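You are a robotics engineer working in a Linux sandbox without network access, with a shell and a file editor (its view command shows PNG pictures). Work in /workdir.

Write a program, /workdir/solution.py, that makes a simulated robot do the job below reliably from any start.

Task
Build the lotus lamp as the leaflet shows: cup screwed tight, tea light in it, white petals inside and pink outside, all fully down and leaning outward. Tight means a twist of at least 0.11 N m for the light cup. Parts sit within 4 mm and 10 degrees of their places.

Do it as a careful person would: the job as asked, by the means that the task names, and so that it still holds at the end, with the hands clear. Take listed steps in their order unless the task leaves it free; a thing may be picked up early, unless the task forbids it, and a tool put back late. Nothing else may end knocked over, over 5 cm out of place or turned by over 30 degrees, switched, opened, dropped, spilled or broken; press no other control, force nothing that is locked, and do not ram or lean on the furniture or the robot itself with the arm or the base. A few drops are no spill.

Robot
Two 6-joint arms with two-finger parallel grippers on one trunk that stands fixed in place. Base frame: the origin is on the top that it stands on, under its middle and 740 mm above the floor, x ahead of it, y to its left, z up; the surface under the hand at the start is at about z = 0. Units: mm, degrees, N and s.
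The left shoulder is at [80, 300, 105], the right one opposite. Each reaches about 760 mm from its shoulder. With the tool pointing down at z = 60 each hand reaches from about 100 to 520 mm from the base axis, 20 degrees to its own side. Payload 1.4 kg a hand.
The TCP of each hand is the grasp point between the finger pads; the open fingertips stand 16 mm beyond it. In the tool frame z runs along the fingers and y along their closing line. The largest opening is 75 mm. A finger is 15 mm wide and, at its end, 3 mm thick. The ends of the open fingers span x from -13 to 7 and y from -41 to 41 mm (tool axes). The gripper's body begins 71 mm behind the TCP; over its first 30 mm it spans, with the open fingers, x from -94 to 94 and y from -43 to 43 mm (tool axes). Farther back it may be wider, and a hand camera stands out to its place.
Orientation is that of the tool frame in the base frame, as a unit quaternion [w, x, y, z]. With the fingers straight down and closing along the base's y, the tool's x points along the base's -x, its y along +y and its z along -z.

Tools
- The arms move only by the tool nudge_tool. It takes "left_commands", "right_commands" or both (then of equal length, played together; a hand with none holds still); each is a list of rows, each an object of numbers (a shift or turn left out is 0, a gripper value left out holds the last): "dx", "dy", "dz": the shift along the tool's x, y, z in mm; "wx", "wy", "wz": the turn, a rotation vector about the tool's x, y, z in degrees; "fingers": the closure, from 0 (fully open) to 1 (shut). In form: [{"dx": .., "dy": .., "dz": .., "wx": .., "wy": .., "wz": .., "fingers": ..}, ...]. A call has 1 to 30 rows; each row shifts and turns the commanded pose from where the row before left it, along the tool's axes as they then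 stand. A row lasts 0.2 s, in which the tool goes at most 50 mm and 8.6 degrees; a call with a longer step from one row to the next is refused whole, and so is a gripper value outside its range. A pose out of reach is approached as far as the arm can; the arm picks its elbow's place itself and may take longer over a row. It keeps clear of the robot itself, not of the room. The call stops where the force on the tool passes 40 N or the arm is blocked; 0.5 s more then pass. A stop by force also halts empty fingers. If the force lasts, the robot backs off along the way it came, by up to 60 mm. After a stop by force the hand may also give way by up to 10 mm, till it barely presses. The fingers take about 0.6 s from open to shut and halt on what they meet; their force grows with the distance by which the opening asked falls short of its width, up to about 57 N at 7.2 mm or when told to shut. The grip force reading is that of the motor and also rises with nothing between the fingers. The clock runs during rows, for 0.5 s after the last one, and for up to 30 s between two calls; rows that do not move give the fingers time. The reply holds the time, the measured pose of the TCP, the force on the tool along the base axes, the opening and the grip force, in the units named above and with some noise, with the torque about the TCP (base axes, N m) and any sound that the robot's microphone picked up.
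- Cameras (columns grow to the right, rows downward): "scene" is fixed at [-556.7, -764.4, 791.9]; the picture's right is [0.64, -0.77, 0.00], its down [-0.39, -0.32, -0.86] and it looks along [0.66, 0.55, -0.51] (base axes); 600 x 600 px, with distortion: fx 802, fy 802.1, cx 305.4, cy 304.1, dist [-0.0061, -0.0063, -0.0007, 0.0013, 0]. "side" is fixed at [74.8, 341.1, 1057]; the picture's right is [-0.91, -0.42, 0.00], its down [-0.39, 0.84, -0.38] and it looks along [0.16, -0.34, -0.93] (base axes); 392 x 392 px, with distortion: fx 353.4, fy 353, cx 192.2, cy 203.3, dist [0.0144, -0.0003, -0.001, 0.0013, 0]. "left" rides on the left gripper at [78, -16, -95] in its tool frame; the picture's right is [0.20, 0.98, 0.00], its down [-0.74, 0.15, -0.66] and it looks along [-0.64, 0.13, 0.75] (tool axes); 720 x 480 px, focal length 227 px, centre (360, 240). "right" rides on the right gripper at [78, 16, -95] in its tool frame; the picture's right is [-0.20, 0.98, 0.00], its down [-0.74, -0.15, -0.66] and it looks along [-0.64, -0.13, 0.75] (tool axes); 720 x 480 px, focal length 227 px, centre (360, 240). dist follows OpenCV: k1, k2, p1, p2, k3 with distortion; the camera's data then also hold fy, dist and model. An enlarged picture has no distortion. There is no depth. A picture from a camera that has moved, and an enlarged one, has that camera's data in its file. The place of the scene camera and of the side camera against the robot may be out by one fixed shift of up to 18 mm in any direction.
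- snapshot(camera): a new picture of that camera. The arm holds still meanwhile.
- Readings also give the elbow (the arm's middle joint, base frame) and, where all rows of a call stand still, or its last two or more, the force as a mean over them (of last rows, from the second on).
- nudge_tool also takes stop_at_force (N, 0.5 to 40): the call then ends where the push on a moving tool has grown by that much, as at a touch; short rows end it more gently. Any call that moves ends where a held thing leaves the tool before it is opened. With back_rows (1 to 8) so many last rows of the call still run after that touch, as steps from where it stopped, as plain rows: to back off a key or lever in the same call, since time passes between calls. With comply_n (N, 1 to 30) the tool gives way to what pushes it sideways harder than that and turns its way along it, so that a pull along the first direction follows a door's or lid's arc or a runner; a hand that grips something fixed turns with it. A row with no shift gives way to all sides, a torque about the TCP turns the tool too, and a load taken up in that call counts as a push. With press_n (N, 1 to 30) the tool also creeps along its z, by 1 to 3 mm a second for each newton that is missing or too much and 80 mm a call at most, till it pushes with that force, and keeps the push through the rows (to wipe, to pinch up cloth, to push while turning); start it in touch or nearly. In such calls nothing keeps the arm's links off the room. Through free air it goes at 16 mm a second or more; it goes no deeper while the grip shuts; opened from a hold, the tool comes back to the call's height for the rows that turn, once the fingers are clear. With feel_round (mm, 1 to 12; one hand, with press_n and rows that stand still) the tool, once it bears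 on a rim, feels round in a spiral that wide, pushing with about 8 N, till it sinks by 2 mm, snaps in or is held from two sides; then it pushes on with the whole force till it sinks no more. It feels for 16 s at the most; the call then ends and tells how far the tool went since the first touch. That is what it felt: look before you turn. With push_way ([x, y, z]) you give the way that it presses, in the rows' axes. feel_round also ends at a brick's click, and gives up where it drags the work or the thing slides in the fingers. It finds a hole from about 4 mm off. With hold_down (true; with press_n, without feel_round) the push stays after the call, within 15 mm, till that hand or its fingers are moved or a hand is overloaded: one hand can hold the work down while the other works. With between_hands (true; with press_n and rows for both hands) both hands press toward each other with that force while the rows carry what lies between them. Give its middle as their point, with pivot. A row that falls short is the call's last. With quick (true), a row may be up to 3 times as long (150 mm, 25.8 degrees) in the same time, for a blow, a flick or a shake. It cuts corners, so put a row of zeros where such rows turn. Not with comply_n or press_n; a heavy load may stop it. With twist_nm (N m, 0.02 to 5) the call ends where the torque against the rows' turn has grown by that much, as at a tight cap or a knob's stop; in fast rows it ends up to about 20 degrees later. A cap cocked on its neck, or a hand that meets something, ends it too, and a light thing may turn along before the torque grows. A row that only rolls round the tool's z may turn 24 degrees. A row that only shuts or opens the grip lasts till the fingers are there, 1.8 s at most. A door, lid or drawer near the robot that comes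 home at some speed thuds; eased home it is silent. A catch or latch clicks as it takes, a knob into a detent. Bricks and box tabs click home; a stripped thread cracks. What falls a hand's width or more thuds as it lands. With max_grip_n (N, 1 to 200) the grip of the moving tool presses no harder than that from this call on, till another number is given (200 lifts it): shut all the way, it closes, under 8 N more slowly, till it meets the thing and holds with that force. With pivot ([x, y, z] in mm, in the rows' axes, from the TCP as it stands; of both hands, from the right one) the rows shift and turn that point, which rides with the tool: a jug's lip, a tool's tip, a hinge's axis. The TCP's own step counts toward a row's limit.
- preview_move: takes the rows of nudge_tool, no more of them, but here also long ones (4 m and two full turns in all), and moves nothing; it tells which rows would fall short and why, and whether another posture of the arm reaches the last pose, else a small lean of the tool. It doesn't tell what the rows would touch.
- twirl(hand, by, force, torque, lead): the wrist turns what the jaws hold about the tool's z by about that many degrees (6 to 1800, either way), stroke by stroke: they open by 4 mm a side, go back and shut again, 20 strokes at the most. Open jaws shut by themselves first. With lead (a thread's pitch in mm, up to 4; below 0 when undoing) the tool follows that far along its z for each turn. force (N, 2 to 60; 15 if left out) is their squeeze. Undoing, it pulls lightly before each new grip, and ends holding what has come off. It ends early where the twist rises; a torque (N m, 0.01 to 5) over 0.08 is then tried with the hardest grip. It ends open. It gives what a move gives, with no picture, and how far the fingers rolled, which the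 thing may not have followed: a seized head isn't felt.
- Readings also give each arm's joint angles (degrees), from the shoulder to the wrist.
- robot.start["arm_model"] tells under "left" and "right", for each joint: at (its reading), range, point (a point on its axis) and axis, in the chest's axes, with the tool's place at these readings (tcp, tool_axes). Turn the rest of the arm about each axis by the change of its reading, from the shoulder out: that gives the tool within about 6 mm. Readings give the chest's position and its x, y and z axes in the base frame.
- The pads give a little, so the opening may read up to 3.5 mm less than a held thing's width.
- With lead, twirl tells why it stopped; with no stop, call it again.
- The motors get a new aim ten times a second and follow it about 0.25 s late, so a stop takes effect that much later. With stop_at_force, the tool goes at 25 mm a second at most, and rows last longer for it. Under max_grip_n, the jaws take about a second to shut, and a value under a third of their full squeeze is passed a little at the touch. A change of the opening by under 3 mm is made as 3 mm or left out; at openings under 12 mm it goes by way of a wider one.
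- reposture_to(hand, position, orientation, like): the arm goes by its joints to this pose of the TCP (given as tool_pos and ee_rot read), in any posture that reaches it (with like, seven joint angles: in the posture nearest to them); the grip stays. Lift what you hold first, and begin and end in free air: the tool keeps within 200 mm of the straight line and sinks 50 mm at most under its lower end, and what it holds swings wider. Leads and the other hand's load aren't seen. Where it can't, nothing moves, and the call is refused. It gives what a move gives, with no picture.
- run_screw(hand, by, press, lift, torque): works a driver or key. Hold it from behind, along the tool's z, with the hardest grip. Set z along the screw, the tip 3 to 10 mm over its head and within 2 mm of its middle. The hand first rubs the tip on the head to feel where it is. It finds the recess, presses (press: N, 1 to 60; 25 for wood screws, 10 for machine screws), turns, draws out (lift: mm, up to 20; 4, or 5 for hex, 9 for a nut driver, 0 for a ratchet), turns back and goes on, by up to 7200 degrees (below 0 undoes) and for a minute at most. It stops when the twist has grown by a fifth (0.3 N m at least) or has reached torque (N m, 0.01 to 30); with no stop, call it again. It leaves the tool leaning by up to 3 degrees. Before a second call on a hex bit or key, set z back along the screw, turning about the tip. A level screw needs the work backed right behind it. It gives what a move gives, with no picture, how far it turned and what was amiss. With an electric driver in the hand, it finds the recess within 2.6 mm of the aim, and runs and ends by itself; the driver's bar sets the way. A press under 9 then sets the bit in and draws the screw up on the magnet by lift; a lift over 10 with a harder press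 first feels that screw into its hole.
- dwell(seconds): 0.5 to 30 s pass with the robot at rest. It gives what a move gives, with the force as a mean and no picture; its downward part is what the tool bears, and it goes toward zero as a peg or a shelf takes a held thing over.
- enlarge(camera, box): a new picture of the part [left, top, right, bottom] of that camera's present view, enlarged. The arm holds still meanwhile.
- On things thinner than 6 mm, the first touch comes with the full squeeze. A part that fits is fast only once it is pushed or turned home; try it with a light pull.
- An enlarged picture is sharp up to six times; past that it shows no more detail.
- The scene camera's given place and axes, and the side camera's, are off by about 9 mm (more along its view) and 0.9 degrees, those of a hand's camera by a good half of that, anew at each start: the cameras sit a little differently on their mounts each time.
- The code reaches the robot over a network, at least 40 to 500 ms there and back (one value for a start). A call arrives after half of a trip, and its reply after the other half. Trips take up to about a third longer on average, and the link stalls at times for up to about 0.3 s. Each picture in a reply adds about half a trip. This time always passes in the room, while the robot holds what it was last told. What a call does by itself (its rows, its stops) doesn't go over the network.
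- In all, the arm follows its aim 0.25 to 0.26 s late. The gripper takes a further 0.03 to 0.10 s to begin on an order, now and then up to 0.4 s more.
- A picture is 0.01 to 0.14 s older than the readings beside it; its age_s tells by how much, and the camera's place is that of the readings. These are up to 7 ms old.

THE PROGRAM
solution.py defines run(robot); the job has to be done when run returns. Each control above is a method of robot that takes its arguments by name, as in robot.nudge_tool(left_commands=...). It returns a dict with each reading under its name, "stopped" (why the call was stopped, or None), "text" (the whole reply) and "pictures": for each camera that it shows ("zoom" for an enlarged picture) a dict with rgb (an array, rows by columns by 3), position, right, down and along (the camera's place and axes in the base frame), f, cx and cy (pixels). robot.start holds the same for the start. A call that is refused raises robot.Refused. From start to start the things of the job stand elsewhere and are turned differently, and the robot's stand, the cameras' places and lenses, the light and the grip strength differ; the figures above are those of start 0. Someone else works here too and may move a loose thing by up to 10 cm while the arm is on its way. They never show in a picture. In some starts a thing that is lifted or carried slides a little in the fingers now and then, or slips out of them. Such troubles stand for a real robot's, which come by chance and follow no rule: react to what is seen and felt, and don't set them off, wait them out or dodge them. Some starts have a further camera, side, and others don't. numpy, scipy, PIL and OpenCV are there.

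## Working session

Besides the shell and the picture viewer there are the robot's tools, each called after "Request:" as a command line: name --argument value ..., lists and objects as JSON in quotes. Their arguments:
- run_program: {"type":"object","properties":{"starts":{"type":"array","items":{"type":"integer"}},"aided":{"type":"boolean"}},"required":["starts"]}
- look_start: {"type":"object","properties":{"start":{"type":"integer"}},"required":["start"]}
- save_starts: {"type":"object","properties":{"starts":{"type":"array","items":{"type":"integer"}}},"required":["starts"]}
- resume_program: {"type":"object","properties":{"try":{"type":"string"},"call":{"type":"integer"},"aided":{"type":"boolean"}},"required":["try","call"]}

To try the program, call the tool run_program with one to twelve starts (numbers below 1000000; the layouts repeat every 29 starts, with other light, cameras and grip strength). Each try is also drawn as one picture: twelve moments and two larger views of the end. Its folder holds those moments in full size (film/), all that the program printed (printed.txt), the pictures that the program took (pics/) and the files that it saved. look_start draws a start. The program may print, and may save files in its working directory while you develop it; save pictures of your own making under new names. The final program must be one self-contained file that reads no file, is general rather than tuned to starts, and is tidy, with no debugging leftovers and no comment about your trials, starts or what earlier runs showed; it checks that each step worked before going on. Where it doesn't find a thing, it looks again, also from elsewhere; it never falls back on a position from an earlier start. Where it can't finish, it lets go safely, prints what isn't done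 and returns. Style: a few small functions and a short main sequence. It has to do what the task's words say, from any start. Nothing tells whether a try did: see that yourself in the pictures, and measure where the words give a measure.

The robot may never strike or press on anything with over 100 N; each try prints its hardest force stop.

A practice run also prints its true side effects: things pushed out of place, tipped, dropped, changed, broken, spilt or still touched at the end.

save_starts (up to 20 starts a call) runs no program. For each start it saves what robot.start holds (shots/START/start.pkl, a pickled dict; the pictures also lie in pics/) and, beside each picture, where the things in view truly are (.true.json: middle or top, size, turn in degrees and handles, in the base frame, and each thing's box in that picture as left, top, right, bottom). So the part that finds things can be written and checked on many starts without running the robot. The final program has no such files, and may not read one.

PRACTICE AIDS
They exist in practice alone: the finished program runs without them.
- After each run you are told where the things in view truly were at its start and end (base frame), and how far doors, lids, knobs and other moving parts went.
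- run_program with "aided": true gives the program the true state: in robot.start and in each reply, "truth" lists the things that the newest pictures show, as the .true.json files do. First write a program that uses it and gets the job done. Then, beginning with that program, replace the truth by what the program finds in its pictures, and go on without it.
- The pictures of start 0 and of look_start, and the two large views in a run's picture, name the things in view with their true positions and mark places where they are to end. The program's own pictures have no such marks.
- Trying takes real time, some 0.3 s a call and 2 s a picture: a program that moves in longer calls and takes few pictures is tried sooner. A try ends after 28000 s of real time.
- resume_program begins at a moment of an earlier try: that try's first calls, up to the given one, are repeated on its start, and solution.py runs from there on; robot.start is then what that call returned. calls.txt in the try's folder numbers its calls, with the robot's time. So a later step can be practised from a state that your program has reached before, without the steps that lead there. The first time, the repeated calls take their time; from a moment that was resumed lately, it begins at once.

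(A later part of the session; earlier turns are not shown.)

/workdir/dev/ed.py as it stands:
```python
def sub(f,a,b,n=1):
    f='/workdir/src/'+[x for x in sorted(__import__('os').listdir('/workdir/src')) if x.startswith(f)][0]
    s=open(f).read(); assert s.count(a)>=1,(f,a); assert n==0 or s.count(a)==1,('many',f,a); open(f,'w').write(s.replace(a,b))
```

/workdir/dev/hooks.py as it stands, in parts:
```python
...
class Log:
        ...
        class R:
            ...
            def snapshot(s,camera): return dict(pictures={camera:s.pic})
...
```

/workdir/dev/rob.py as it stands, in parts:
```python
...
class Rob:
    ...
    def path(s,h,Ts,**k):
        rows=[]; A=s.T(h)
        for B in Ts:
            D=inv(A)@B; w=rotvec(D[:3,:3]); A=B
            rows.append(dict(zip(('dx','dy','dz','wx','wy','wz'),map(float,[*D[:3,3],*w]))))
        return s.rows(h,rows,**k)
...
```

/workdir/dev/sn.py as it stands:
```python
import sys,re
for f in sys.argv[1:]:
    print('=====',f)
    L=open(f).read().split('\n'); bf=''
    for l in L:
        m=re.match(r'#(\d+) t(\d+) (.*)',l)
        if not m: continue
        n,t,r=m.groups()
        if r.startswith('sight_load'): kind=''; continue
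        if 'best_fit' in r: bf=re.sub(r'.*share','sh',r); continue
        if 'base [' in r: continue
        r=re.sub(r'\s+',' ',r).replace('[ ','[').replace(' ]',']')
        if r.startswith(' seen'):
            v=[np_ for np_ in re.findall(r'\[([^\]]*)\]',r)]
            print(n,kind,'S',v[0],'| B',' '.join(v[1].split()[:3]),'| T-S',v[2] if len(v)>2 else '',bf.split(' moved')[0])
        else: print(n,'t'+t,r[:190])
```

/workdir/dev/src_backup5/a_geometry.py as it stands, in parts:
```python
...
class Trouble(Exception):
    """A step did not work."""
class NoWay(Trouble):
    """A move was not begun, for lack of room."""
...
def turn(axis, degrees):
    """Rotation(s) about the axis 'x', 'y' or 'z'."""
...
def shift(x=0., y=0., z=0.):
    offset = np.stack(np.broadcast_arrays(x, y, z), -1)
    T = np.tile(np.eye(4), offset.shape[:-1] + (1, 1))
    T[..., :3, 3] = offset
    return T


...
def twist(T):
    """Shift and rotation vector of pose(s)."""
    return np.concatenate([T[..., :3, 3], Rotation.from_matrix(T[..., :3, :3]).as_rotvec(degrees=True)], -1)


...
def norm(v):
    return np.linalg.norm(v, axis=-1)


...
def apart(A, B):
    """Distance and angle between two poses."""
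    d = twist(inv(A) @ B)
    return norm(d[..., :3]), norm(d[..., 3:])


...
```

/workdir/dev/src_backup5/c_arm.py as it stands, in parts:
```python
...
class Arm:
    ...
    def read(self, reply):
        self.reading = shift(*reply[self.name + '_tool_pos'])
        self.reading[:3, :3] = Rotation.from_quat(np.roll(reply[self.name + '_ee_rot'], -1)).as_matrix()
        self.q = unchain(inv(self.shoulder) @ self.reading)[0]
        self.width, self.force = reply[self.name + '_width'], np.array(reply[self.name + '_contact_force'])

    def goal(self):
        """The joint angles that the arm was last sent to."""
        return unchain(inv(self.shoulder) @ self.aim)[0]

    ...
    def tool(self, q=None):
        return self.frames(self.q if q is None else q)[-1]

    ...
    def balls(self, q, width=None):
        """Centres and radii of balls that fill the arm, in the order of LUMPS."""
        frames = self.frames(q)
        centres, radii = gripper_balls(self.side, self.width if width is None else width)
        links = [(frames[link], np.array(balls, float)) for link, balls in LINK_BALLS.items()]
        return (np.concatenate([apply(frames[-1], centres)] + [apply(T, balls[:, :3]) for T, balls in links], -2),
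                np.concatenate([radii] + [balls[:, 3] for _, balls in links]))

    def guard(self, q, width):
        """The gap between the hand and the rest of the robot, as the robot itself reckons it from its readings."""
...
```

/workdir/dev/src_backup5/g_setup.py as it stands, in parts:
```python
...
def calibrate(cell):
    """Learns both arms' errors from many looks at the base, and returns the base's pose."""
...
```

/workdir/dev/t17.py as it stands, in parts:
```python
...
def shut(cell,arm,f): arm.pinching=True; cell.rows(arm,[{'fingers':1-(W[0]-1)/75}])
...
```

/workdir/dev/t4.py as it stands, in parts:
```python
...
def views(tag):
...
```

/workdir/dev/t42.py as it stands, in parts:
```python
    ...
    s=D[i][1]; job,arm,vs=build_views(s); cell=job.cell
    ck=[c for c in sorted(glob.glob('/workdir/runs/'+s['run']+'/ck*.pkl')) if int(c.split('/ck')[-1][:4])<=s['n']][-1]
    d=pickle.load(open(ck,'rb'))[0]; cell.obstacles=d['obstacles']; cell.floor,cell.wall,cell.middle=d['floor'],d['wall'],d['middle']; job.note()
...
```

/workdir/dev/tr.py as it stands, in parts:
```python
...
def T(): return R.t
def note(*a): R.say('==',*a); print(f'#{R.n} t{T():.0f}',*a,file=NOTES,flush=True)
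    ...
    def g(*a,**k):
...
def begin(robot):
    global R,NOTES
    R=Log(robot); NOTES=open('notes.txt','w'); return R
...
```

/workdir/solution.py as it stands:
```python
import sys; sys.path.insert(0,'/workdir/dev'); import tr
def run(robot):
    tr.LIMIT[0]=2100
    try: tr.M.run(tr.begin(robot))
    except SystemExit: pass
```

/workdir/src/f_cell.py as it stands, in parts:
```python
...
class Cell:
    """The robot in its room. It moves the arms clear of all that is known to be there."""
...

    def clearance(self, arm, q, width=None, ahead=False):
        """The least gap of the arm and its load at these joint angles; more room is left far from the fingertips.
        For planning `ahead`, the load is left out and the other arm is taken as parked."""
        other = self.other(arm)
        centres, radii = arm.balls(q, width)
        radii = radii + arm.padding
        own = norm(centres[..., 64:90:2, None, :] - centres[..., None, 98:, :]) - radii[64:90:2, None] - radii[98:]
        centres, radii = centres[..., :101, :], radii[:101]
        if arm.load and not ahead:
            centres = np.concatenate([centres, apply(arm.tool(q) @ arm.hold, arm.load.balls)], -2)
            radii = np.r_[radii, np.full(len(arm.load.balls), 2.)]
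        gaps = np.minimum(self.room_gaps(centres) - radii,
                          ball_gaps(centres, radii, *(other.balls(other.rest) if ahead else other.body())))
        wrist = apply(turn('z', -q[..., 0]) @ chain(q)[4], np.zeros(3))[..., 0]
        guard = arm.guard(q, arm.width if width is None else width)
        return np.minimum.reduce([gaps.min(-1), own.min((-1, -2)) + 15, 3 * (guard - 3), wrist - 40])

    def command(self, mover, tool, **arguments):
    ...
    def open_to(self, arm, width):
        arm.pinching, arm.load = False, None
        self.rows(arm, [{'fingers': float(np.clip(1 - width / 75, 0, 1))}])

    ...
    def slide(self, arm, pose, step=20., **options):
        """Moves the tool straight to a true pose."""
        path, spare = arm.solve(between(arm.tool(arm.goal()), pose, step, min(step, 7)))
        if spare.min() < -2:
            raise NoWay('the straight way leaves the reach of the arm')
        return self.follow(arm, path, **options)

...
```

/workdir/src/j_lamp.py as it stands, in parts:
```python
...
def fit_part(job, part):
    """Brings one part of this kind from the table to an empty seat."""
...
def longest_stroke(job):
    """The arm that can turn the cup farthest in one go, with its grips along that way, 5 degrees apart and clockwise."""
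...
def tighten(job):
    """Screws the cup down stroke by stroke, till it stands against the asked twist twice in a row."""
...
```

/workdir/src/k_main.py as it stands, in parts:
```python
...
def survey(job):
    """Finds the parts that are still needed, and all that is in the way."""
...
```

```bash
cd /workdir/runs; python ../dev/sn.py 047_start132/notes.txt | head -40; awk '/== tighten/{f=1} f{print} /!!!!/{if(f)exit}' 047_start132/log.txt | grep -v lag | cut -c1-230 | head -70
```

```text
===== 047_start132/notes.txt
0 t0 build
0 t0 calibrate
39 t80 survey
73 t133 fit_part cup
73 t133 remeasure right cup@[168, -90, 11]
77 t157 seize right cup wall
83 t165  width 44.8 of 45.6 slid [-0.3 0. -0.1 -0. 0.2 -0.]
84 t166 seat right 0
92  S 1.1 -0.6 21.7 2. 0.9 0.1 | B 0.1 -0.7 20.5 | T-S 0.3 -0.1 0.3 sh 0.58 n 170
94 t184  sink True (-0.3 -0.0 12.6) |(-0.1 -0.4 -0.5)F5
98 t186  shown cup 0.98 [0.96, 0.97]
98 t186 tighten
265 t484 !!!! tighten the cup does not get tight ['tighten:277']
265 t484 clear_hands
267 t491 build
267 t491 inspect
269 t494  filled [('c', 0)]
269 t494 survey
303 t543 tighten
457 t771 !!!! tighten the cup does not get tight ['tighten:277']
457 t771 clear_hands
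459 t778 build
459 t778 inspect
461 t780  filled [('c', 0)]
461 t780 survey
495 t829 tighten
629 t1030 fit_part tea light
629 t1030 remeasure right tea light@[161, 26, 23]
633 t1040 seize right tea light wall
641 t1051  width 36.5 of 38.0 slid [-2.2 -0. 0.6 0. 0.2 -0.]
642 t1052 seat right 0
650  S -1.8 -0.6 18.7 0.3 0.3 -88.9 | B -1.3 0.5 18.7 | T-S -0.2 -0.4 -0.7 sh 0.83 n 139
654 t1071  sink True (0.3 -2.0 9.4) (-0.2 0.4 12.1) |(-0.3 0.7 3.3)F2 |(-0.3 0.4 -1.7)F4
658 t1074  shown tea light 0.69 [0.65, 0.74]
658 t1074 fit_part white petal
658 t1074 remeasure right white petal@[435, -379, 7]
663 t1088 seize right white petal blade
670 t1098  width 43.7 of 44.8 slid [-1.1 0. 0.1 0. 0.1 -0.]
671 t1099 seat right 4
== tighten
#99 t=189.7 nudge_tool left n=13  [244.8, 483.4, 233.8] F [1.8, 0.5, 3.5] M [-0.09, 0.02, 0.01] w 15.2 0.0 
#100 t=193.3 nudge_tool right n=15  [361.8, -20.4, 124.4] F [-2.6, -2.7, -1.6] M [-0.06, -0.01, 0.0] w 52.4 0.0 
#101 t=194.3 nudge_tool right n=1  [362.1, -19.4, 125.0] F [-3.5, -2.2, -1.8] M [0.02, -0.02, 0.01] w 57.4 0.0 
    fit base [102] moved [ 0.39 -1.25 -0.01  0.18 -0.1  -0.02] share 0.83 n 257 shifts [0.]
#103 t=196.5 nudge_tool right n=6 {'stop_at_force': 20} [363.3, -18.9, 90.4] F [1.6, 1.7, 1.1] M [0.0, 0.05, 0.0] w 57.4 0.0 
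#104 t=200.9 nudge_tool right n=19  [367.2, -22.6, 91.3] F [0.5, 0.9, 1.2] M [-0.03, 0.04, 0.0] w 57.4 0.3 
#105 t=202.3 nudge_tool right n=1 {'max_grip_n': 28} [365.9, -23.2, 90.3] F [-3.8, -3.9, 0.4] M [0.23, -0.23, 0.02] w 44.8 25.0 
#106 t=206.8 nudge_tool right n=19 {'twist_nm': 0.2} [360.9, -20.1, 89.7] F [-4.1, -4.1, 0.4] M [0.16, 0.02, 0.07] w 44.8 24.7 
#107 t=211.0 nudge_tool right n=18 {'twist_nm': 0.2} [364.6, -15.4, 89.5] F [-1.8, -0.8, 0.3] M [0.21, -0.16, 0.03] w 44.5 25.0 
#108 t=211.9 nudge_tool right n=1  [365.7, -15.1, 89.9] F [-3.2, -2.6, -1.0] M [0.02, -0.01, 0.06] w 57.8 0.1 
#109 t=212.7 nudge_tool right n=1  [365.7, -15.1, 89.9] F [-2.7, -3.2, -0.8] M [0.07, 0.04, 0.03] w 57.8 0.2 
#110 t=217.1 nudge_tool right n=19  [365.5, -19.4, 91.0] F [-0.8, -1.2, -0.8] M [0.0, -0.02, -0.03] w 57.8 0.1 
#111 t=221.3 nudge_tool right n=18  [368.9, -22.0, 91.0] F [-2.4, -3.2, -1.0] M [-0.01, -0.03, -0.04] w 57.8 0.2 
#112 t=222.7 nudge_tool right n=1 {'max_grip_n': 28} [367.0, -23.9, 90.5] F [3.7, 1.7, 3.5] M [-0.03, 0.04, -0.04] w 44.8 23.8 
#113 t=227.1 nudge_tool right n=19 {'twist_nm': 0.2} [360.6, -21.2, 90.0] F [-5.8, -5.5, 1.1] M [0.18, 0.06, 0.1] w 44.8 24.5 
#114 t=231.2 nudge_tool right n=18 {'twist_nm': 0.2} [364.5, -15.0, 89.8] F [-3.0, -2.2, 0.0] M [0.08, 0.06, 0.02] w 44.8 24.7 
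#115 t=232.2 nudge_tool right n=1  [366.4, -15.8, 89.7] F [0.7, 1.2, 0.6] M [0.0, 0.08, 0.02] w 57.8 0.0 
#116 t=233.0 nudge_tool right n=1  [366.4, -15.8, 89.6] F [1.7, 1.6, 0.4] M [0.02, 0.04, 0.0] w 57.8 0.1 
#117 t=237.4 nudge_tool right n=19  [366.8, -19.6, 91.4] F [2.3, 2.1, 1.2] M [-0.02, 0.02, -0.06] w 57.8 0.0 
#118 t=241.5 nudge_tool right n=18  [370.7, -22.1, 92.2] F [1.0, 1.7, 2.4] M [-0.08, -0.01, -0.04] w 57.8 0.1 
#119 t=242.9 nudge_tool right n=1 {'max_grip_n': 28} [367.1, -23.9, 90.8] F [-3.1, -3.3, 0.0] M [0.23, -0.19, 0.02] w 44.8 24.9 
#120 t=247.3 nudge_tool right n=19 {'twist_nm': 0.2} [360.5, -21.8, 91.0] F [2.7, 2.2, 1.9] M [0.14, 0.2, 0.04] w 44.8 24.8 
#121 t=251.5 nudge_tool right n=18 {'twist_nm': 0.2} [364.7, -14.7, 90.0] F [-5.8, -2.9, 0.0] M [0.02, 0.02, 0.05] w 44.8 24.1 
#122 t=252.5 nudge_tool right n=1  [367.0, -16.3, 90.5] F [-2.7, -2.3, -0.5] M [0.01, 0.07, 0.05] w 58.1 0.0 
#123 t=253.3 nudge_tool right n=1  [367.1, -16.3, 90.5] F [-2.8, -2.8, -1.6] M [-0.01, 0.07, 0.02] w 58.1 0.1 
#124 t=257.7 nudge_tool right n=19  [367.5, -19.0, 91.1] F [-2.3, -3.2, -2.0] M [-0.01, -0.04, -0.05] w 58.1 0.0 
#125 t=261.8 nudge_tool right n=18  [371.6, -21.6, 91.5] F [-2.2, -2.7, -1.3] M [0.0, -0.02, -0.06] w 58.1 0.0 
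#126 t=263.2 nudge_tool right n=1 {'max_grip_n': 28} [368.1, -24.8, 89.9] F [-0.7, -1.6, -0.2] M [0.05, -0.04, 0.03] w 44.8 24.6 
#127 t=267.6 nudge_tool right n=19 {'twist_nm': 0.2} [360.5, -22.5, 90.1] F [-4.7, -3.5, 0.0] M [0.06, 0.08, 0.09] w 44.8 24.8 
#128 t=271.8 nudge_tool right n=18 {'twist_nm': 0.2} [364.5, -14.3, 89.8] F [-5.5, -5.0, 0.3] M [0.03, 0.15, 0.07] w 44.8 24.8 
#129 t=272.8 nudge_tool right n=1  [367.5, -15.7, 90.8] F [-2.9, -1.7, -1.1] M [-0.01, 0.05, 0.01] w 58.1 0.0 
#130 t=273.5 nudge_tool right n=1  [367.6, -15.7, 90.8] F [-2.0, -1.3, -0.5] M [-0.01, 0.05, 0.04] w 58.1 0.0 
#131 t=277.9 nudge_tool right n=19  [368.7, -19.5, 91.7] F [1.2, 2.3, 0.6] M [-0.03, 0.0, -0.05] w 58.1 0.1 
#132 t=282.1 nudge_tool right n=18  [372.8, -22.0, 91.2] F [1.4, 1.4, 1.3] M [0.01, -0.03, -0.04] w 58.1 0.0 
#133 t=283.5 nudge_tool right n=1 {'max_grip_n': 28} [369.5, -25.6, 90.8] F [-4.1, -4.1, -0.7] M [0.21, -0.22, -0.03] w 44.8 25.0 
#134 t=288.3 nudge_tool right n=19 {'twist_nm': 0.2} [359.5, -23.0, 91.0] F [-2.1, -1.7, 0.3] M [0.11, 0.18, 0.07] w 44.8 25.0 
#135 t=292.5 nudge_tool right n=18 {'twist_nm': 0.2} [363.9, -13.5, 90.7] F [-5.0, -2.7, -0.2] M [0.18, -0.02, 0.02] w 44.8 24.9 
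#136 t=293.4 nudge_tool right n=1  [371.6, -15.4, 91.4] F [1.2, 2.8, 1.2] M [-0.02, 0.05, 0.05] w 57.8 0.1 
#137 t=294.2 nudge_tool right n=1  [372.1, -15.1, 91.4] F [1.0, 0.8, 1.4] M [-0.03, 0.02, 0.01] w 57.8 0.1 
#138 t=298.7 nudge_tool right n=19  [370.9, -18.8, 92.1] F [-3.3, -3.3, -2.2] M [0.01, -0.02, -0.07] w 57.8 0.1 
#139 t=302.9 nudge_tool right n=18  [373.3, -21.1, 91.5] F [-5.3, -3.9, -0.5] M [-0.01, -0.01, 0.0] w 57.8 0.0 
#140 t=304.3 nudge_tool right n=1 {'max_grip_n': 28} [369.6, -25.0, 91.2] F [-6.8, -6.0, 0.5] M [0.23, -0.23, 0.0] w 44.5 25.6 
#141 t=308.6 nudge_tool right n=19 {'twist_nm': 0.2} [361.3, -22.3, 91.8] F [2.3, 3.8, 2.3] M [0.0, 0.12, 0.09] w 44.1 25.1 
#142 t=312.8 nudge_tool right n=18 {'twist_nm': 0.2} [365.4, -14.1, 91.3] F [-1.8, -0.4, -0.6] M [0.25, -0.03, 0.2] w 44.1 24.0 
#143 t=313.8 nudge_tool right n=1  [371.4, -15.5, 91.7] F [2.5, 2.3, 0.2] M [0.02, 0.06, 0.03] w 58.1 0.0 
#144 t=314.6 nudge_tool right n=1  [371.4, -15.5, 91.7] F [2.0, 2.4, 1.7] M [0.04, 0.05, 0.04] w 58.1 0.0 
#145 t=319.0 nudge_tool right n=19  [371.6, -18.3, 92.2] F [-3.4, -2.3, -2.7] M [0.02, -0.04, -0.03] w 58.1 0.3 
#146 t=323.2 nudge_tool right n=18  [374.0, -21.2, 91.5] F [2.4, 2.7, 1.1] M [-0.01, 0.03, -0.04] w 58.1 0.1 
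#147 t=324.7 nudge_tool right n=1 {'max_grip_n': 28} [370.3, -25.6, 90.5] F [3.3, 2.6, 3.5] M [-0.16, 0.13, -0.01] w 44.1 24.4 
#148 t=325.9 nudge_tool right n=19 {'twist_nm': 0.2} [368.8, -25.5, 90.4] F [-1.6, -0.2, 0.3] M [-0.25, 0.08, -0.21] w 44.1 25.1 STOP stopped in row 3 (right hand): the torque grew by the amount asked; the commanded pose is now th
    | stopped in row 3 (right hand): the torque grew by the amount asked; the commanded pose is now the measured one
#149 t=326.9 nudge_tool right n=1  [370.2, -25.3, 91.0] F [-0.3, -0.4, 0.2] M [0.01, -0.01, -0.02] w 58.1 0.1 
#150 t=327.7 nudge_tool right n=1  [366.7, -23.4, 88.9] F [3.8, 3.9, 0.7] M [-0.05, 0.04, -0.02] w 58.1 0.1 
#151 t=328.5 nudge_tool right n=1  [367.8, -22.3, 88.8] F [4.2, 2.5, 1.2] M [-0.01, 0.01, -0.04] w 58.1 0.0 
#152 t=330.1 nudge_tool right n=1 {'max_grip_n': 28} [367.3, -22.6, 89.0] F [-0.6, -0.6, 0.5] M [0.08, -0.01, 0.0] w 44.8 24.6 
#153 t=332.8 nudge_tool right n=12 {'twist_nm': 0.25} [367.1, -23.3, 88.9] F [-0.7, -0.7, 0.6] M [0.01, -0.02, -0.07] w 44.1 25.0 STOP stopped in row 6 (right hand): the torque grew by the amount asked; the commanded pose is now t
    | stopped in row 6 (right hand): the torque grew by the amount asked; the commanded pose is now the measured one
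#154 t=333.7 nudge_tool right n=1  [367.2, -23.4, 88.9] F [0.1, 0.0, -0.3] M [0.0, 0.01, 0.01] w 58.1 0.1 
#155 t=334.5 nudge_tool right n=1  [365.2, -23.0, 88.9] F [-0.4, -0.2, -0.8] M [-0.01, 0.02, 0.03] w 58.1 0.0 
#156 t=335.5 nudge_tool right n=2  [365.7, -22.6, 89.1] F [-2.5, -1.6, -0.7] M [-0.01, -0.04, -0.01] w 58.1 0.0 
#157 t=336.9 nudge_tool right n=1 {'max_grip_n': 28} [365.9, -21.9, 89.2] F [-3.4, -3.2, 0.3] M [0.15, -0.14, -0.09] w 44.8 24.1 
#158 t=339.3 nudge_tool right n=12 {'twist_nm': 0.25} [367.3, -23.5, 89.1] F [3.4, 3.1, 2.4] M [-0.05, 0.07, -0.1] w 44.1 25.0 STOP stopped in row 7 (right hand): the torque grew by the amount asked; the commanded pose is now the 
    | stopped in row 7 (right hand): the torque grew by the amount asked; the commanded pose is now the measured one
#159 t=340.2 nudge_tool right n=1  [367.2, -23.4, 89.1] F [0.8, 0.3, 0.6] M [-0.01, 0.0, 0.01] w 58.1 0.0 
#160 t=341.1 nudge_tool right n=1  [366.2, -22.7, 89.5] F [-2.3, -1.4, -1.1] M [-0.05, -0.01, 0.02] w 58.1 0.1 
#161 t=342.0 nudge_tool right n=2  [366.2, -22.2, 90.0] F [2.2, 3.4, 2.8] M [-0.04, 0.02, -0.04] w 58.1 0.0 
#162 t=343.4 nudge_tool right n=1 {'max_grip_n': 28} [365.9, -21.9, 89.1] F [2.2, 2.9, 0.1] M [-0.01, -0.02, 0.0] w 44.8 25.2 
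#163 t=346.1 nudge_tool right n=12 {'twist_nm': 0.25} [364.4, -20.3, 88.9] F [2.1, 1.7, 1.9] M [-0.19, -0.01, -0.03] w 44.1 25.6 STOP stopped in row 6 (right hand): the torque grew by the amount asked; the commanded pose is now th
    | stopped in row 6 (right hand): the torque grew by the amount asked; the commanded pose is now the measured oneException ignored on flushing sys.stdout:
BrokenPipeError: [Errno 32] Broken pipe
```

```bash
cd /workdir/runs; cat > ../dev/t46.py <<'E'
import sys,re
for f in sys.argv[1:]:
    out=[]
    for l in open(f):
        if 'twist_nm' in l:
            n=re.search(r' n=(\d+)',l).group(1); m=re.search(r'stopped in row (\d+)',l); mz=re.search(r'M \[([^\]]*)\]',l).group(1).split(',')[2]
            out.append((('S' if "0.25" in l.split('}')[0] else 's')+m.group(1)) if m else ('.' if "0.25" not in l.split('}')[0] else '-'))
    print(f.split('/')[0],''.join(out)[:200])
E
python ../dev/t46.py 04[357]_*/log.txt; grep -A1 -E '^#(14[7-9]|15[0-9]|16[0-9]) ' 047_start132/log.txt | grep lag | head -20
```

```text
043_start100 ............s4S3S3
043_start101 .......s22S3S3
043_start102 ...........s7S3S3
043_start103 ...........s18S3S3
043_start104 ............s5S3S3
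043_start105 ........s7S3S3
043_start106 ........s9S3S3
043_start107 .......s22S3S3
043_start108 ...........s6S3S3
043_start109 .......s14S3S3
043_start110 ...........s8S3S3
043_start111 ...........s8S3S3
045_start112 ...........s6S3S3
045_start113 ...........s5S9S3S3
045_start114 .......s10S4S3
045_start115 .......s8S3S3
045_start116 .......s22S11S3S3
045_start117 ...........s7S3S3
045_start118 ............s15S3S3
045_start119 ...........s7S3S3
045_start120 ...........s16S3S3
045_start121 ...........s10S8S3S3
045_start122 ............s3S3S3
045_start123 .......s24S10S3S10S3S3
047_start124 ...........s9S3S3
047_start125 ...........s8S3S3
047_start126 ............s15S9S9S3S3
047_start127 .......s8S3S3
047_start128 .......s10S3S3
047_start129 ............s9S3S3
047_start130 .......s23S3S3
047_start131 ...........s6S3S3
047_start132 ............s3S6S7S6S6S6S7S7S7S7S6S7S7S7S6S7S7S7S7S7S6S7S7S7s3S7S7S7S7S7S7S6S7S7S6S7S6S7S7S6S7S7S7S6S7S7S6S7S6S7S7S6S7S7s3S7S6S7S7S7S7S7S7S7S7S7S7S7S7S7S6S6S7S6S7S7S7S7S6S6
047_start133 ............s9S3S3
047_start134 ........s6S3S3
047_start135 .............s15S3S3
    lag [ 0.86 -1.23 -0.26] [-0.34  0.14  0.22] q [ 43.  31.  71.  76. -12. -86.]
    lag [ 1.78 -0.08 -0.33] [ 0.12 -0.1  -0.04] q [ 43.  31.  71.  76. -12. -91.]
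    lag [-0.44 -0.88 -0.3 ] [-0.29  0.04  0.52] q [ 43.  31.  72.  74. -12. -81.]
    lag [-0.32 -0.38 -0.03] [ 0.12 -0.34 -0.32] q [ 43.  31.  72.  76. -12. -90.]
    lag [ 0.56 -0.58  0.3 ] [-0.07 -0.46  0.26] q [ 43.  31.  73.  74. -11. -80.]
    lag [0.18 0.02 0.87] [ 0.28 -0.3  -0.07] q [ 43.  31.  72.  76. -12. -90.]
    lag [0.86 0.72 0.4 ] [ 0.25 -0.08  0.07] q [ 43.  31.  72.  74. -12. -80.]
    lag [ 0.78 -0.58  0.07] [-0.12  0.01 -0.38] q [ 43.  31.  71.  77. -12. -90.]
```

```bash
cd /workdir/dev; cat > t47.py <<'E'
from aid import *
for run in sys.argv[1:]:
    f=open(run+'/views.pkl','rb'); last=None; out=[]
    while True:
        try: d=pickle.load(f)
        except EOFError: break
        t=d['truth'] or []
        B=[x for x in t if x['name']=='lotus base']; C=[x for x in t if x['name']=='light cup']
        if B and C and C[0]['centre'][2]>50 and C[0]['centre'][2]<85:
            s=(B[0]['yaw'],C[0]['yaw'],(C[0]['yaw']-B[0]['yaw'])%360,C[0]['centre'][2])
            if s!=last: out.append(f"#{d['n']}:{s}")
            last=s
    print(run[-8:],*out[:8])
E
python t47.py ../runs/047_*; sed -n '/^#620 /,/^#629 /p' ../runs/047_start132/log.txt | cut -c1-200
```

```text
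start124 #102:(-89.0, -144.0, 305.0, 71.0) #160:(-90.0, -144.0, 306.0, 67.0)
start125 #101:(-84.0, 122.0, 206.0, 71.0) #159:(-86.0, 119.0, 205.0, 67.0)
start126 #116:(0.0, -73.0, 287.0, 71.0) #190:(0.0, -74.0, 286.0, 67.0)
start127 #100:(-88.0, -31.0, 57.0, 71.0) #157:(-89.0, -31.0, 58.0, 67.0)
start128 #106:(103.0, 138.0, 35.0, 71.0) #163:(103.0, 138.0, 35.0, 67.0)
start129 #101:(3.0, 76.0, 73.0, 71.0) #165:(5.0, 50.0, 45.0, 67.0)
start130 #102:(-97.0, -150.0, 307.0, 71.0) #159:(-99.0, -151.0, 308.0, 67.0)
start131 #102:(-89.0, -72.0, 17.0, 71.0) #160:(-89.0, -71.0, 18.0, 67.0)
start132 #97:(-90.0, -155.0, 295.0, 71.0) #269:(-90.0, -156.0, 294.0, 67.0) #461:(-91.0, -156.0, 295.0, 67.0)
start133 #100:(85.0, 44.0, 319.0, 71.0) #164:(84.0, 44.0, 320.0, 67.0)
start134 #100:(-87.0, -128.0, 319.0, 71.0) #163:(-87.0, -143.0, 304.0, 67.0)
start135 #117:(-94.0, 132.0, 226.0, 71.0) #183:(-98.0, 127.0, 225.0, 67.0)
#620 t=1017.5 nudge_tool right n=2  [366.6, -21.1, 89.2] F [-4.9, -3.9, -1.9] M [0.01, 0.03, -0.04] w 57.8 0.1 
    lag [ 0.58 -0.28  0.06] [-0.03 -0.27 -0.23] q [ 44.  31.  71.  76. -12. -90.]
#621 t=1018.8 nudge_tool right n=1 {'max_grip_n': 28} [366.2, -21.6, 88.8] F [-4.0, -3.2, 0.1] M [0.2, -0.22, 0.02] w 44.5 24.8 
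#622 t=1021.5 nudge_tool right n=12 {'twist_nm': 0.25} [365.5, -21.1, 88.9] F [0.1, -1.2, 0.3] M [-0.09, 0.05, -0.11] w 44.1 24.3 STOP stopped in row 6 (right hand): the torque grew by the amount aske
    | stopped in row 6 (right hand): the torque grew by the amount asked; the commanded pose is now the measured one
    lag [ 0.52 -0.62 -0.42] [-0.48 -0.34 17.2 ] q [ 44.  31.  72.  74. -12. -82.]
#623 t=1022.4 nudge_tool right n=1  [365.6, -21.3, 88.8] F [-0.7, -0.3, 0.3] M [0.01, 0.02, -0.03] w 58.1 0.1 
#624 t=1023.2 nudge_tool right n=1  [366.3, -21.4, 90.1] F [-2.7, -1.4, -1.1] M [-0.05, 0.04, 0.01] w 58.1 0.0 
    lag [ 0.67 -0.68  0.88] [-0.04 -0.07  0.32] q [ 43.  31.  72.  74. -12. -80.]
#625 t=1024.2 nudge_tool right n=2  [366.6, -21.4, 90.4] F [-4.0, -3.4, -1.6] M [0.03, -0.05, -0.02] w 58.1 0.1 
    lag [ 0.58 -0.58  1.26] [-0.1  -0.11 -0.32] q [ 43.  32.  71.  77. -12. -90.]
#626 t=1025.6 nudge_tool right n=1 {'max_grip_n': 28} [366.2, -21.3, 89.6] F [-4.6, -3.3, 0.4] M [0.21, -0.21, 0.01] w 44.5 24.9 
#627 t=1028.2 nudge_tool right n=12 {'twist_nm': 0.25} [365.9, -21.3, 89.7] F [0.3, 0.3, -0.2] M [-0.07, 0.01, -0.1] w 44.1 25.4 STOP stopped in row 6 (right hand): the torque grew by the amount asked
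    | stopped in row 6 (right hand): the torque grew by the amount asked; the commanded pose is now the measured one
    lag [ 0.92 -0.82  0.38] [-0.68 -0.6  17.03] q [ 44.  31.  72.  74. -11. -81.]
#628 t=1029.2 nudge_tool right n=1  [365.9, -21.0, 89.6] F [-0.7, -0.1, 0.2] M [-0.01, 0.0, -0.05] w 57.0 0.0 
#629 t=1030.5 nudge_tool right n=4  [366.0, -21.2, 125.5] F [-5.2, -2.1, -2.5] M [0.04, -0.03, -0.04] w 57.0 0.1 
```

```bash
cd /workdir/runs; sed -n '/^#404 /,/^#408 /p' 047_start131/log.txt | cut -c1-420; sed -n '/^#1064 /,/^#1066 /p' 047_start132/log.txt | cut -c1-420; grep -h 'out of reach' 047_*/log.txt | cut -c1-250 | head; python - <<'E'
import pickle,sys
sys.path.insert(0,'/workdir/dev')
from aid import *
f=open('047_start125/views.pkl','rb')
for i in range(60): d=pickle.load(f)
print([t for t in d['truth'] if 'cup' in t['name']])
E
```

```text
    | right hand out of reach, approached as far as the arm can: row 10 (row 10: the arm would meet the other arm; short by 12.0 mm and 2.0 degrees)
== !!!! sight_load the right arm was held up: out of reach ['sight_load:166', 'close_views:30', 'travel:204']
    | right hand out of reach, approached as far as the arm can: row 5 (row 5: the arm would meet the other arm; short by 4.0 mm and 1.0 degrees)
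== !!!! sight_load the right arm was held up: out of reach ['sight_load:166', 'close_views:30', 'travel:204']
    | right hand out of reach, approached as far as the arm can: row 4 (row 4: the arm would meet the robot's body; short by 3.0 mm and 0.0 degrees)
    | right hand out of reach, approached as far as the arm can: row 2 (row 2: the arm would meet the robot's body; short by 9.0 mm and 0.0 degrees)
    | right hand out of reach, approached as far as the arm can: row 1 (row 1: the arm would meet the robot's body; short by 3.0 mm and 0.0 degrees)
[{'name': 'light cup', 'centre': [402.0, 90.0, 67.0], 'size': [46.0, 44.0, 28.0], 'yaw': 119.0, 'tilt': 0, 'foot_top_z': [53.0, 81.0]}]
```

```bash
cd /workdir/runs; p(){ echo "--- $1"; sed -n "/^#$2 /,/^#$3 /p" 047_start$1/log.txt | grep -v 'fit ' | cut -c1-200; }; p 124 396 402;  p 124 450 455; p 124 504 509; p 127 679 684; p 135 573 578; p 134 394 398; p 135 720 724
```

```text
--- 124
--- 124
#450 t=920.6 nudge_tool right n=1  [160.5, 169.0, 60.9] F [-0.7, -1.2, -0.5] M [0.01, -0.01, -0.02] w 56.4 0.2 
    shown white petal 0.97
#452 t=922.4 nudge_tool right n=3  [158.2, 182.2, 33.9] F [0.0, -3.4, 0.3] M [-0.05, 0.01, 0.03] w 56.4 0.0 
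    lag [ 0.51 -0.68 -0.74] [-0.14  0.16  0.35] q [ 76.  35.  81.  36. -11. -13.]
#453 t=923.9 nudge_tool right n=4 {'stop_at_force': 25} [157.8, 189.4, 22.4] F [-1.2, -4.4, 0.5] M [-0.04, 0.02, 0.03] w 56.4 0.1 
    lag [ 0.57 -0.71 -0.32] [-0.21  0.21  0.53] q [ 76.  37.  80.  35. -11. -13.]
#454 t=927.5 nudge_tool right n=1 {'max_grip_n': 20.0} [159.3, 195.3, 28.4] F [-0.2, -0.2, 2.5] M [0.01, -0.02, 0.01] w 0.0 8.2 STOP stopped in row 1 (right hand): the held thing left the tool; the co
    | stopped in row 1 (right hand): the held thing left the tool; the commanded pose is now the measured one
== !!!! seize the fingers missed the white petal ['seize:86']
== clear_hands
#455 t=928.6 nudge_tool right n=1  [159.2, 194.6, 27.6] F [0.5, -0.3, 0.9] M [-0.02, 0.01, 0.02] w 13.9 0.0 
--- 124
#504 t=1021.1 nudge_tool right n=1  [161.4, 180.6, 51.5] F [1.4, 4.5, -0.2] M [-0.03, -0.04, 0.02] w 57.1 0.0 
    shown white petal 0.97
#506 t=1022.8 nudge_tool right n=3  [160.8, 200.1, 30.0] F [-1.2, -5.4, 0.8] M [0.0, -0.07, -0.01] w 57.1 0.1 
    lag [ 0.77  0.05 -0.3 ] [-0.18 -0.21 -0.09] q [ 75.  32.  91.  19. -13. -14.]
#507 t=1024.3 nudge_tool right n=4 {'stop_at_force': 25} [159.9, 208.3, 20.0] F [-2.0, -4.1, -0.3] M [-0.06, 0.0, 0.05] w 57.1 0.0 
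    lag [ 0.52 -0.97  0.14] [-0.39 -0.05 -0.03] q [ 76.  34.  90.  18. -13. -13.]
#508 t=1027.7 nudge_tool right n=1 {'max_grip_n': 20.0} [159.8, 209.6, 20.2] F [0.4, 0.6, 0.6] M [0.01, 0.01, -0.03] w 0.0 38.1 
== !!!! seize the fingers missed the white petal ['seize:86']
== clear_hands
#509 t=1028.8 nudge_tool right n=1  [159.8, 209.6, 20.2] F [0.3, 1.3, 1.2] M [-0.02, 0.02, 0.0] w 13.9 0.0 
--- 127
#679 t=1292.8 nudge_tool left n=20  [511.3, 369.3, 58.7] F [-2.6, -2.0, -2.1] M [-0.02, 0.0, -0.03] w 30.6 0.1 
    lag [-0.28 -0.75 -1.12] [-0.34  0.3   0.16] q [14. 27. 89. 38. 20. 26.]
    shown pink petal 0.97
#681 t=1294.4 nudge_tool left n=3  [527.3, 363.9, 34.1] F [-5.1, -1.2, -0.7] M [0.0, 0.02, -0.03] w 30.6 0.0 
    lag [ 0.07 -0.87  0.43] [-0.15  0.32 -0.13] q [12. 31. 88. 34. 20. 25.]
#682 t=1295.9 nudge_tool left n=4 {'stop_at_force': 25} [534.7, 362.2, 21.6] F [-1.8, -0.6, 0.7] M [-0.01, 0.03, -0.04] w 30.6 0.1 
    lag [ 0.39 -0.18 -0.26] [-0.29  0.17 -0.16] q [12. 33. 88. 32. 20. 25.]
#683 t=1298.0 nudge_tool left n=1 {'max_grip_n': 20.0} [535.5, 363.0, 21.3] F [2.1, 0.0, 0.1] M [-0.03, 0.03, 0.05] w 0.0 20.2 
== !!!! seize the fingers missed the pink petal ['seize:86']
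== clear_hands
#684 t=1299.1 nudge_tool left n=1  [535.5, 363.1, 21.3] F [0.0, -0.1, -0.2] M [-0.01, 0.03, -0.03] w 14.1 0.0 
--- 135
--- 134
#394 t=836.9 nudge_tool right n=1  [72.0, -108.2, 69.2] F [0.3, 2.0, 1.2] M [-0.01, 0.03, -0.02] w 57.7 0.1 
    shown white petal 0.97
#396 t=838.8 nudge_tool right n=3  [70.5, -107.3, 39.8] F [1.5, -0.1, 2.1] M [-0.01, 0.02, 0.02] w 57.7 0.1 
    lag [-0.78 -0.86  1.13] [ 0.23  0.58 -0.19] q [ 85.  -8. 131.  54.  -7. -20.]
#397 t=840.4 nudge_tool right n=4 {'stop_at_force': 25} [68.4, -106.6, 29.1] F [1.1, -0.2, 1.1] M [-0.04, 0.01, 0.0] w 57.7 0.0 
    | right hand out of reach, approached as far as the arm can: row 4 (row 4: the arm would meet the robot's body; short by 3.0 mm and 0.0 degrees)
    lag [-1.54 -0.71  4.36] [0.3  0.24 0.11] q [ 86.  -7. 133.  51.  -7. -20.]
== !!!! seize the fingers met something on their way to the white petal ['seize:81']
== clear_hands
#398 t=842.1 nudge_tool right n=5  [73.5, -108.6, 72.5] F [0.3, 0.7, -2.0] M [0.05, 0.07, 0.0] w 57.7 0.1 
--- 135
#720 t=1509.1 nudge_tool right n=6  [94.4, 175.0, 73.8] F [-1.1, -5.9, -2.0] M [0.03, 0.03, -0.01] w 29.9 0.0 
    lag [-1.68 -0.44  1.33] [ 0.1   0.53 -0.05] q [ 83.  33.  75.  50. -19. -46.]
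    shown pink petal 0.97
#722 t=1510.9 nudge_tool right n=3  [91.5, 178.6, 63.9] F [-0.4, -2.8, -0.2] M [-0.03, 0.02, 0.01] w 29.9 0.0 
    | right hand out of reach, approached as far as the arm can: row 2 (row 2: the arm would meet the robot's body; short by 9.0 mm and 0.0 degrees)
    lag [ 4.49 -7.88 18.27] [-0.22  0.4   0.11] q [ 83.  34.  75.  49. -19. -46.]
#723 t=1511.9 nudge_tool right n=9 {'stop_at_force': 25} [91.5, 178.6, 63.8] F [-0.3, -2.5, 0.0] M [-0.03, 0.0, -0.01] w 29.9 0.1 
    | right hand out of reach, approached as far as the arm can: row 1 (row 1: the arm would meet the robot's body; short by 3.0 mm and 0.0 degrees)
    lag [  8.63 -13.07  30.51] [-0.24  0.38  0.11] q [ 83.  34.  75.  49. -19. -46.]
== !!!! seize the fingers met something on their way to the pink petal ['seize:81']
== clear_hands
#724 t=1518.8 nudge_tool right n=30  [241.9, -484.6, 233.6] F [1.2, -1.4, 2.5] M [-0.06, 0.04, 0.04] w 29.9 0.0 
```

```bash
cd /workdir/dev; cat > t48.py <<'E'
from aid import *
import hooks
def state(run,n):
    f=open(run+'/views.pkl','rb'); last=None
    while True:
        d=pickle.load(f)
        if d['n']>n: break
        last=d
    ck=[c for c in sorted(glob.glob(run+'/ck*.pkl')) if int(c.split('/ck')[-1][:4])<=n][-1]
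    d,j,_=pickle.load(open(ck,'rb')); cell=Cell.__new__(Cell); cell.__dict__.update(d); cell.put('mast',Cell.MAST)
    for a,x in zip(cell.arms,last['arms']): a.__dict__.update(x)
    L=open(run+'/log.txt').read().split('\n'); i=[k for k,l in enumerate(L) if l.startswith('#%d '%n)][0]
    q=np.array(re.search(r'q \[(.*)\]',[l for l in L[i:] if 'lag' in l][0]).group(1).split(),float)
    print(L[i][:150]); return cell,q
def lump(i): return [k for k,s in LUMPS.items() if i in range(104)[s]][0]+str(i)
for run,n in (('131',407),('132',1065)):
    cell,q=state('/workdir/runs/047_start'+run,n); L,R=cell.arms
    a,ra=R.balls(q); b,rb=L.balls(L.q); G=cdist(a,b)-ra[:,None]-rb
    for k in np.argsort(G.ravel())[:4]: i,j=np.unravel_index(k,G.shape); print('  ',lump(i),lump(j),G[i,j].round(1),a[i],b[j])
    print('  clearance',cell.clearance(R,q))
for run,n in (('134',397),('135',722)):
    cell,q=state('/workdir/runs/047_start'+run,n); L,R=cell.arms
    a,ra=R.balls(q); G=cdist(a,Cell.MAST).min(1)-ra
    for i in np.argsort(G)[:4]: print('  ',lump(i),G[i].round(1),a[i],ra[i])
    b,rb=L.balls(L.q); G=cdist(a,b)-ra[:,None]-rb
    for k in np.argsort(G.ravel())[:2]: i,j=np.unravel_index(k,G.shape); print('  ',lump(i),lump(j),G[i,j].round(1),a[i],b[j])
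    print('  guard',R.guard(q,R.width),'clearance',cell.clearance(R,q))
E
python t48.py; grep -h 'would meet' ../runs/04[0-7]_*/log.txt | sed 's/.*would meet/meet/; s/; short.*//' | sort | uniq -c
```

```text
#407 t=814.1 nudge_tool right n=16  [275.2, 46.1, 331.7] F [2.1, 2.0, 2.3] M [0.02, 0.02, 0.04] w 29.7 0.1 
   thumb1 wrist90 24.7 [268.49  63.68 334.79] [320.29  98.84 368.29]
   thumb1 wrist91 25.0 [268.49  63.68 334.79] [320.54  99.13 328.29]
   thumb7 wrist90 25.1 [269.81  56.42 339.69] [320.29  98.84 368.29]
   thumb3 wrist91 26.4 [265.83  64.97 333.44] [320.54  99.13 328.29]
  clearance 24.287505443685497
#1065 t=1810.8 nudge_tool right n=5  [292.8, 95.9, 176.2] F [-1.6, -5.2, -2.4] M [0.08, 0.03, 0.01] w 30.4 0.1 
   wrist92 forearm93 47.3 [248.81 118.78 357.99] [257.28 247.64 364.53]
   wrist92 forearm94 48.1 [248.81 118.78 357.99] [299.59 237.18 340.02]
   wrist92 upper arm98 50.7 [248.81 118.78 357.99] [214.34 258.91 326.39]
   finger54 camera84 55.9 [326.4   59.42 269.97] [413.25  74.32 243.83]
  clearance 41.327382349908426
#397 t=840.4 nudge_tool right n=4 {'stop_at_force': 25} [68.4, -106.6, 29.1] F [1.1, -0.2, 1.1] M [-0.04, 0.01, 0.0] w 57.7 0.0 
   thumb55 6.3 [  6.84 -48.38  94.92] 14.0
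   wrist92 7.8 [ 79.03  -7.08 195.  ] 42.0
   palm67 9.8 [ 23.2  -47.34 106.62] 14.0
   palm66 16.7 [ 43.73 -39.57 105.15] 14.0
   wrist92 upper arm98 196.7 [ 79.03  -7.08 195.  ] [ -5.36 232.2  342.88]
   wrist92 upper arm99 196.7 [ 79.03  -7.08 195.  ] [ 19.77 257.73 266.9 ]
  guard 11.38161651805342 clearance 1.8132438672363236
#722 t=1510.9 nudge_tool right n=3  [91.5, 178.6, 63.9] F [-0.4, -2.8, -0.2] M [-0.03, 0.02, 0.01] w 29.9 0.0 
   forearm95 25.1 [ 94.5   -1.08 331.  ] 40.0
   forearm94 30.7 [ 88.22 -47.56 348.32] 40.0
   forearm96 41.0 [100.77  45.4  313.67] 40.0
   forearm93 55.6 [ 81.95 -94.04 365.65] 40.0
   finger54 upper arm101 23.3 [ 90.01 227.52 147.76] [ 55.06 297.67 159.61]
   finger54 shoulder103 27.5 [ 90.01 227.52 147.76] [ 69.86 311.78 105.22]
  guard 86.612084319915 clearance 17.12975984368539
      2 meet the other arm
      3 meet the robot's body
```

```bash
cd /workdir/dev; cat > e3.py <<'E'
from ed import sub
sub('a','"""A move was not begun, for lack of room."""','"""There is no room for a move."""')
sub('c','''        gaps = [norm(np.maximum(abs(centres - middle) - half, 0)) - radii
                for middle, half in (((60, 300 * self.side, 0), (42, 104, 70)), ((0, 0, 0), (52, 52, 75)))]
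''','''        gaps = [norm(np.maximum(abs(centres - middle) - half, 0)) - radii for middle, half in BODY_BOXES]
''')
sub('c','OUTERMOST = [','''BODY_BOXES = (((60, 300, 0), (42, 104, 70)), ((60, -300, 0), (42, 104, 70)), ((0, 0, 0), (52, 52, 75)), ((0, 0, 0), (34, 34, 500)))
OUTERMOST = [''')
sub('f','''        if stopped or max(apart(arm.tool(), arm.tool(goal)) / np.array([18, 5])) > 1:
            raise Trouble('the %s arm was held up: %s' % (arm.name, stopped))
''','''        if stopped not in (None, 'out of reach'):
            raise Trouble('the %s arm was held up: %s' % (arm.name, stopped))
        if max(apart(arm.tool(), arm.tool(goal)) / np.array([18, 5])) > 1:
            raise NoWay('the %s arm does not get to its goal' % arm.name)
''')
E
python e3.py; cat > e_tight.py <<'E'
import sys; sys.path.insert(0,'/workdir/dev'); import tr
from tr import *
def cupyaw(R):
    R.snapshot(camera='scene'); T={t['name']:t for t in R.truth}
    if 'light cup' not in T or 'lotus base' not in T: R.snapshot(camera='right'); T.update({t['name']:t for t in R.truth}); R.snapshot(camera='left'); T.update({t['name']:t for t in R.truth})
    try: return T['lotus base']['yaw'],(T['light cup']['yaw']-T['lotus base']['yaw'])%360
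    except KeyError: return None
def run(robot):
    R=tr.begin(robot); job=Job(R); cell=job.cell
    job.note(M.calibrate(cell)); M.survey(job); M.fit_part(job,CUP)
    print('dropped',cupyaw(R))
    arm,stroke=M.longest_stroke(job); M.longest_stroke=lambda job:(arm,stroke); planned=job.base
    M.tighten(job); print('tight',cupyaw(R))
    poses=job.base@inv(planned)@np.array([g.pose for g in stroke])
    def steps(sign,n,limit):
        cell.shut(arm,28); start=arm.tool(); out=[]
        r=cell.command(arm,'nudge_tool',**{arm.name+'_commands':[{}]*3}); out.append('%.2f'%r[arm.name+'_moment'][2])
        for i in range(n):
            pivot=job.base; pose=pivot@turn('z',-sign*1.)@inv(pivot)@arm.tool(arm.goal())
            cell.slide(arm,pose); m=R.last[arm.name+'_moment'][2]
            out.append('%.1f:%.2f'%(-twist(arm.tool()@inv(start))[5],m))
            if sign*m>limit: break
        cell.open_to(arm,57.6); print('cw ' if sign>0 else 'ccw',*out,cupyaw(R))
    cell.slide(arm,shift(z=35)@poses[3],6); cell.slide(arm,poses[3],6)
    steps(-1,12,9); steps(1,30,.3); steps(-1,12,9)
E
echo "import sys; sys.path.insert(0,'/workdir/dev')
from e_tight import run" > ../solution.py
```

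```text
(no output)
```

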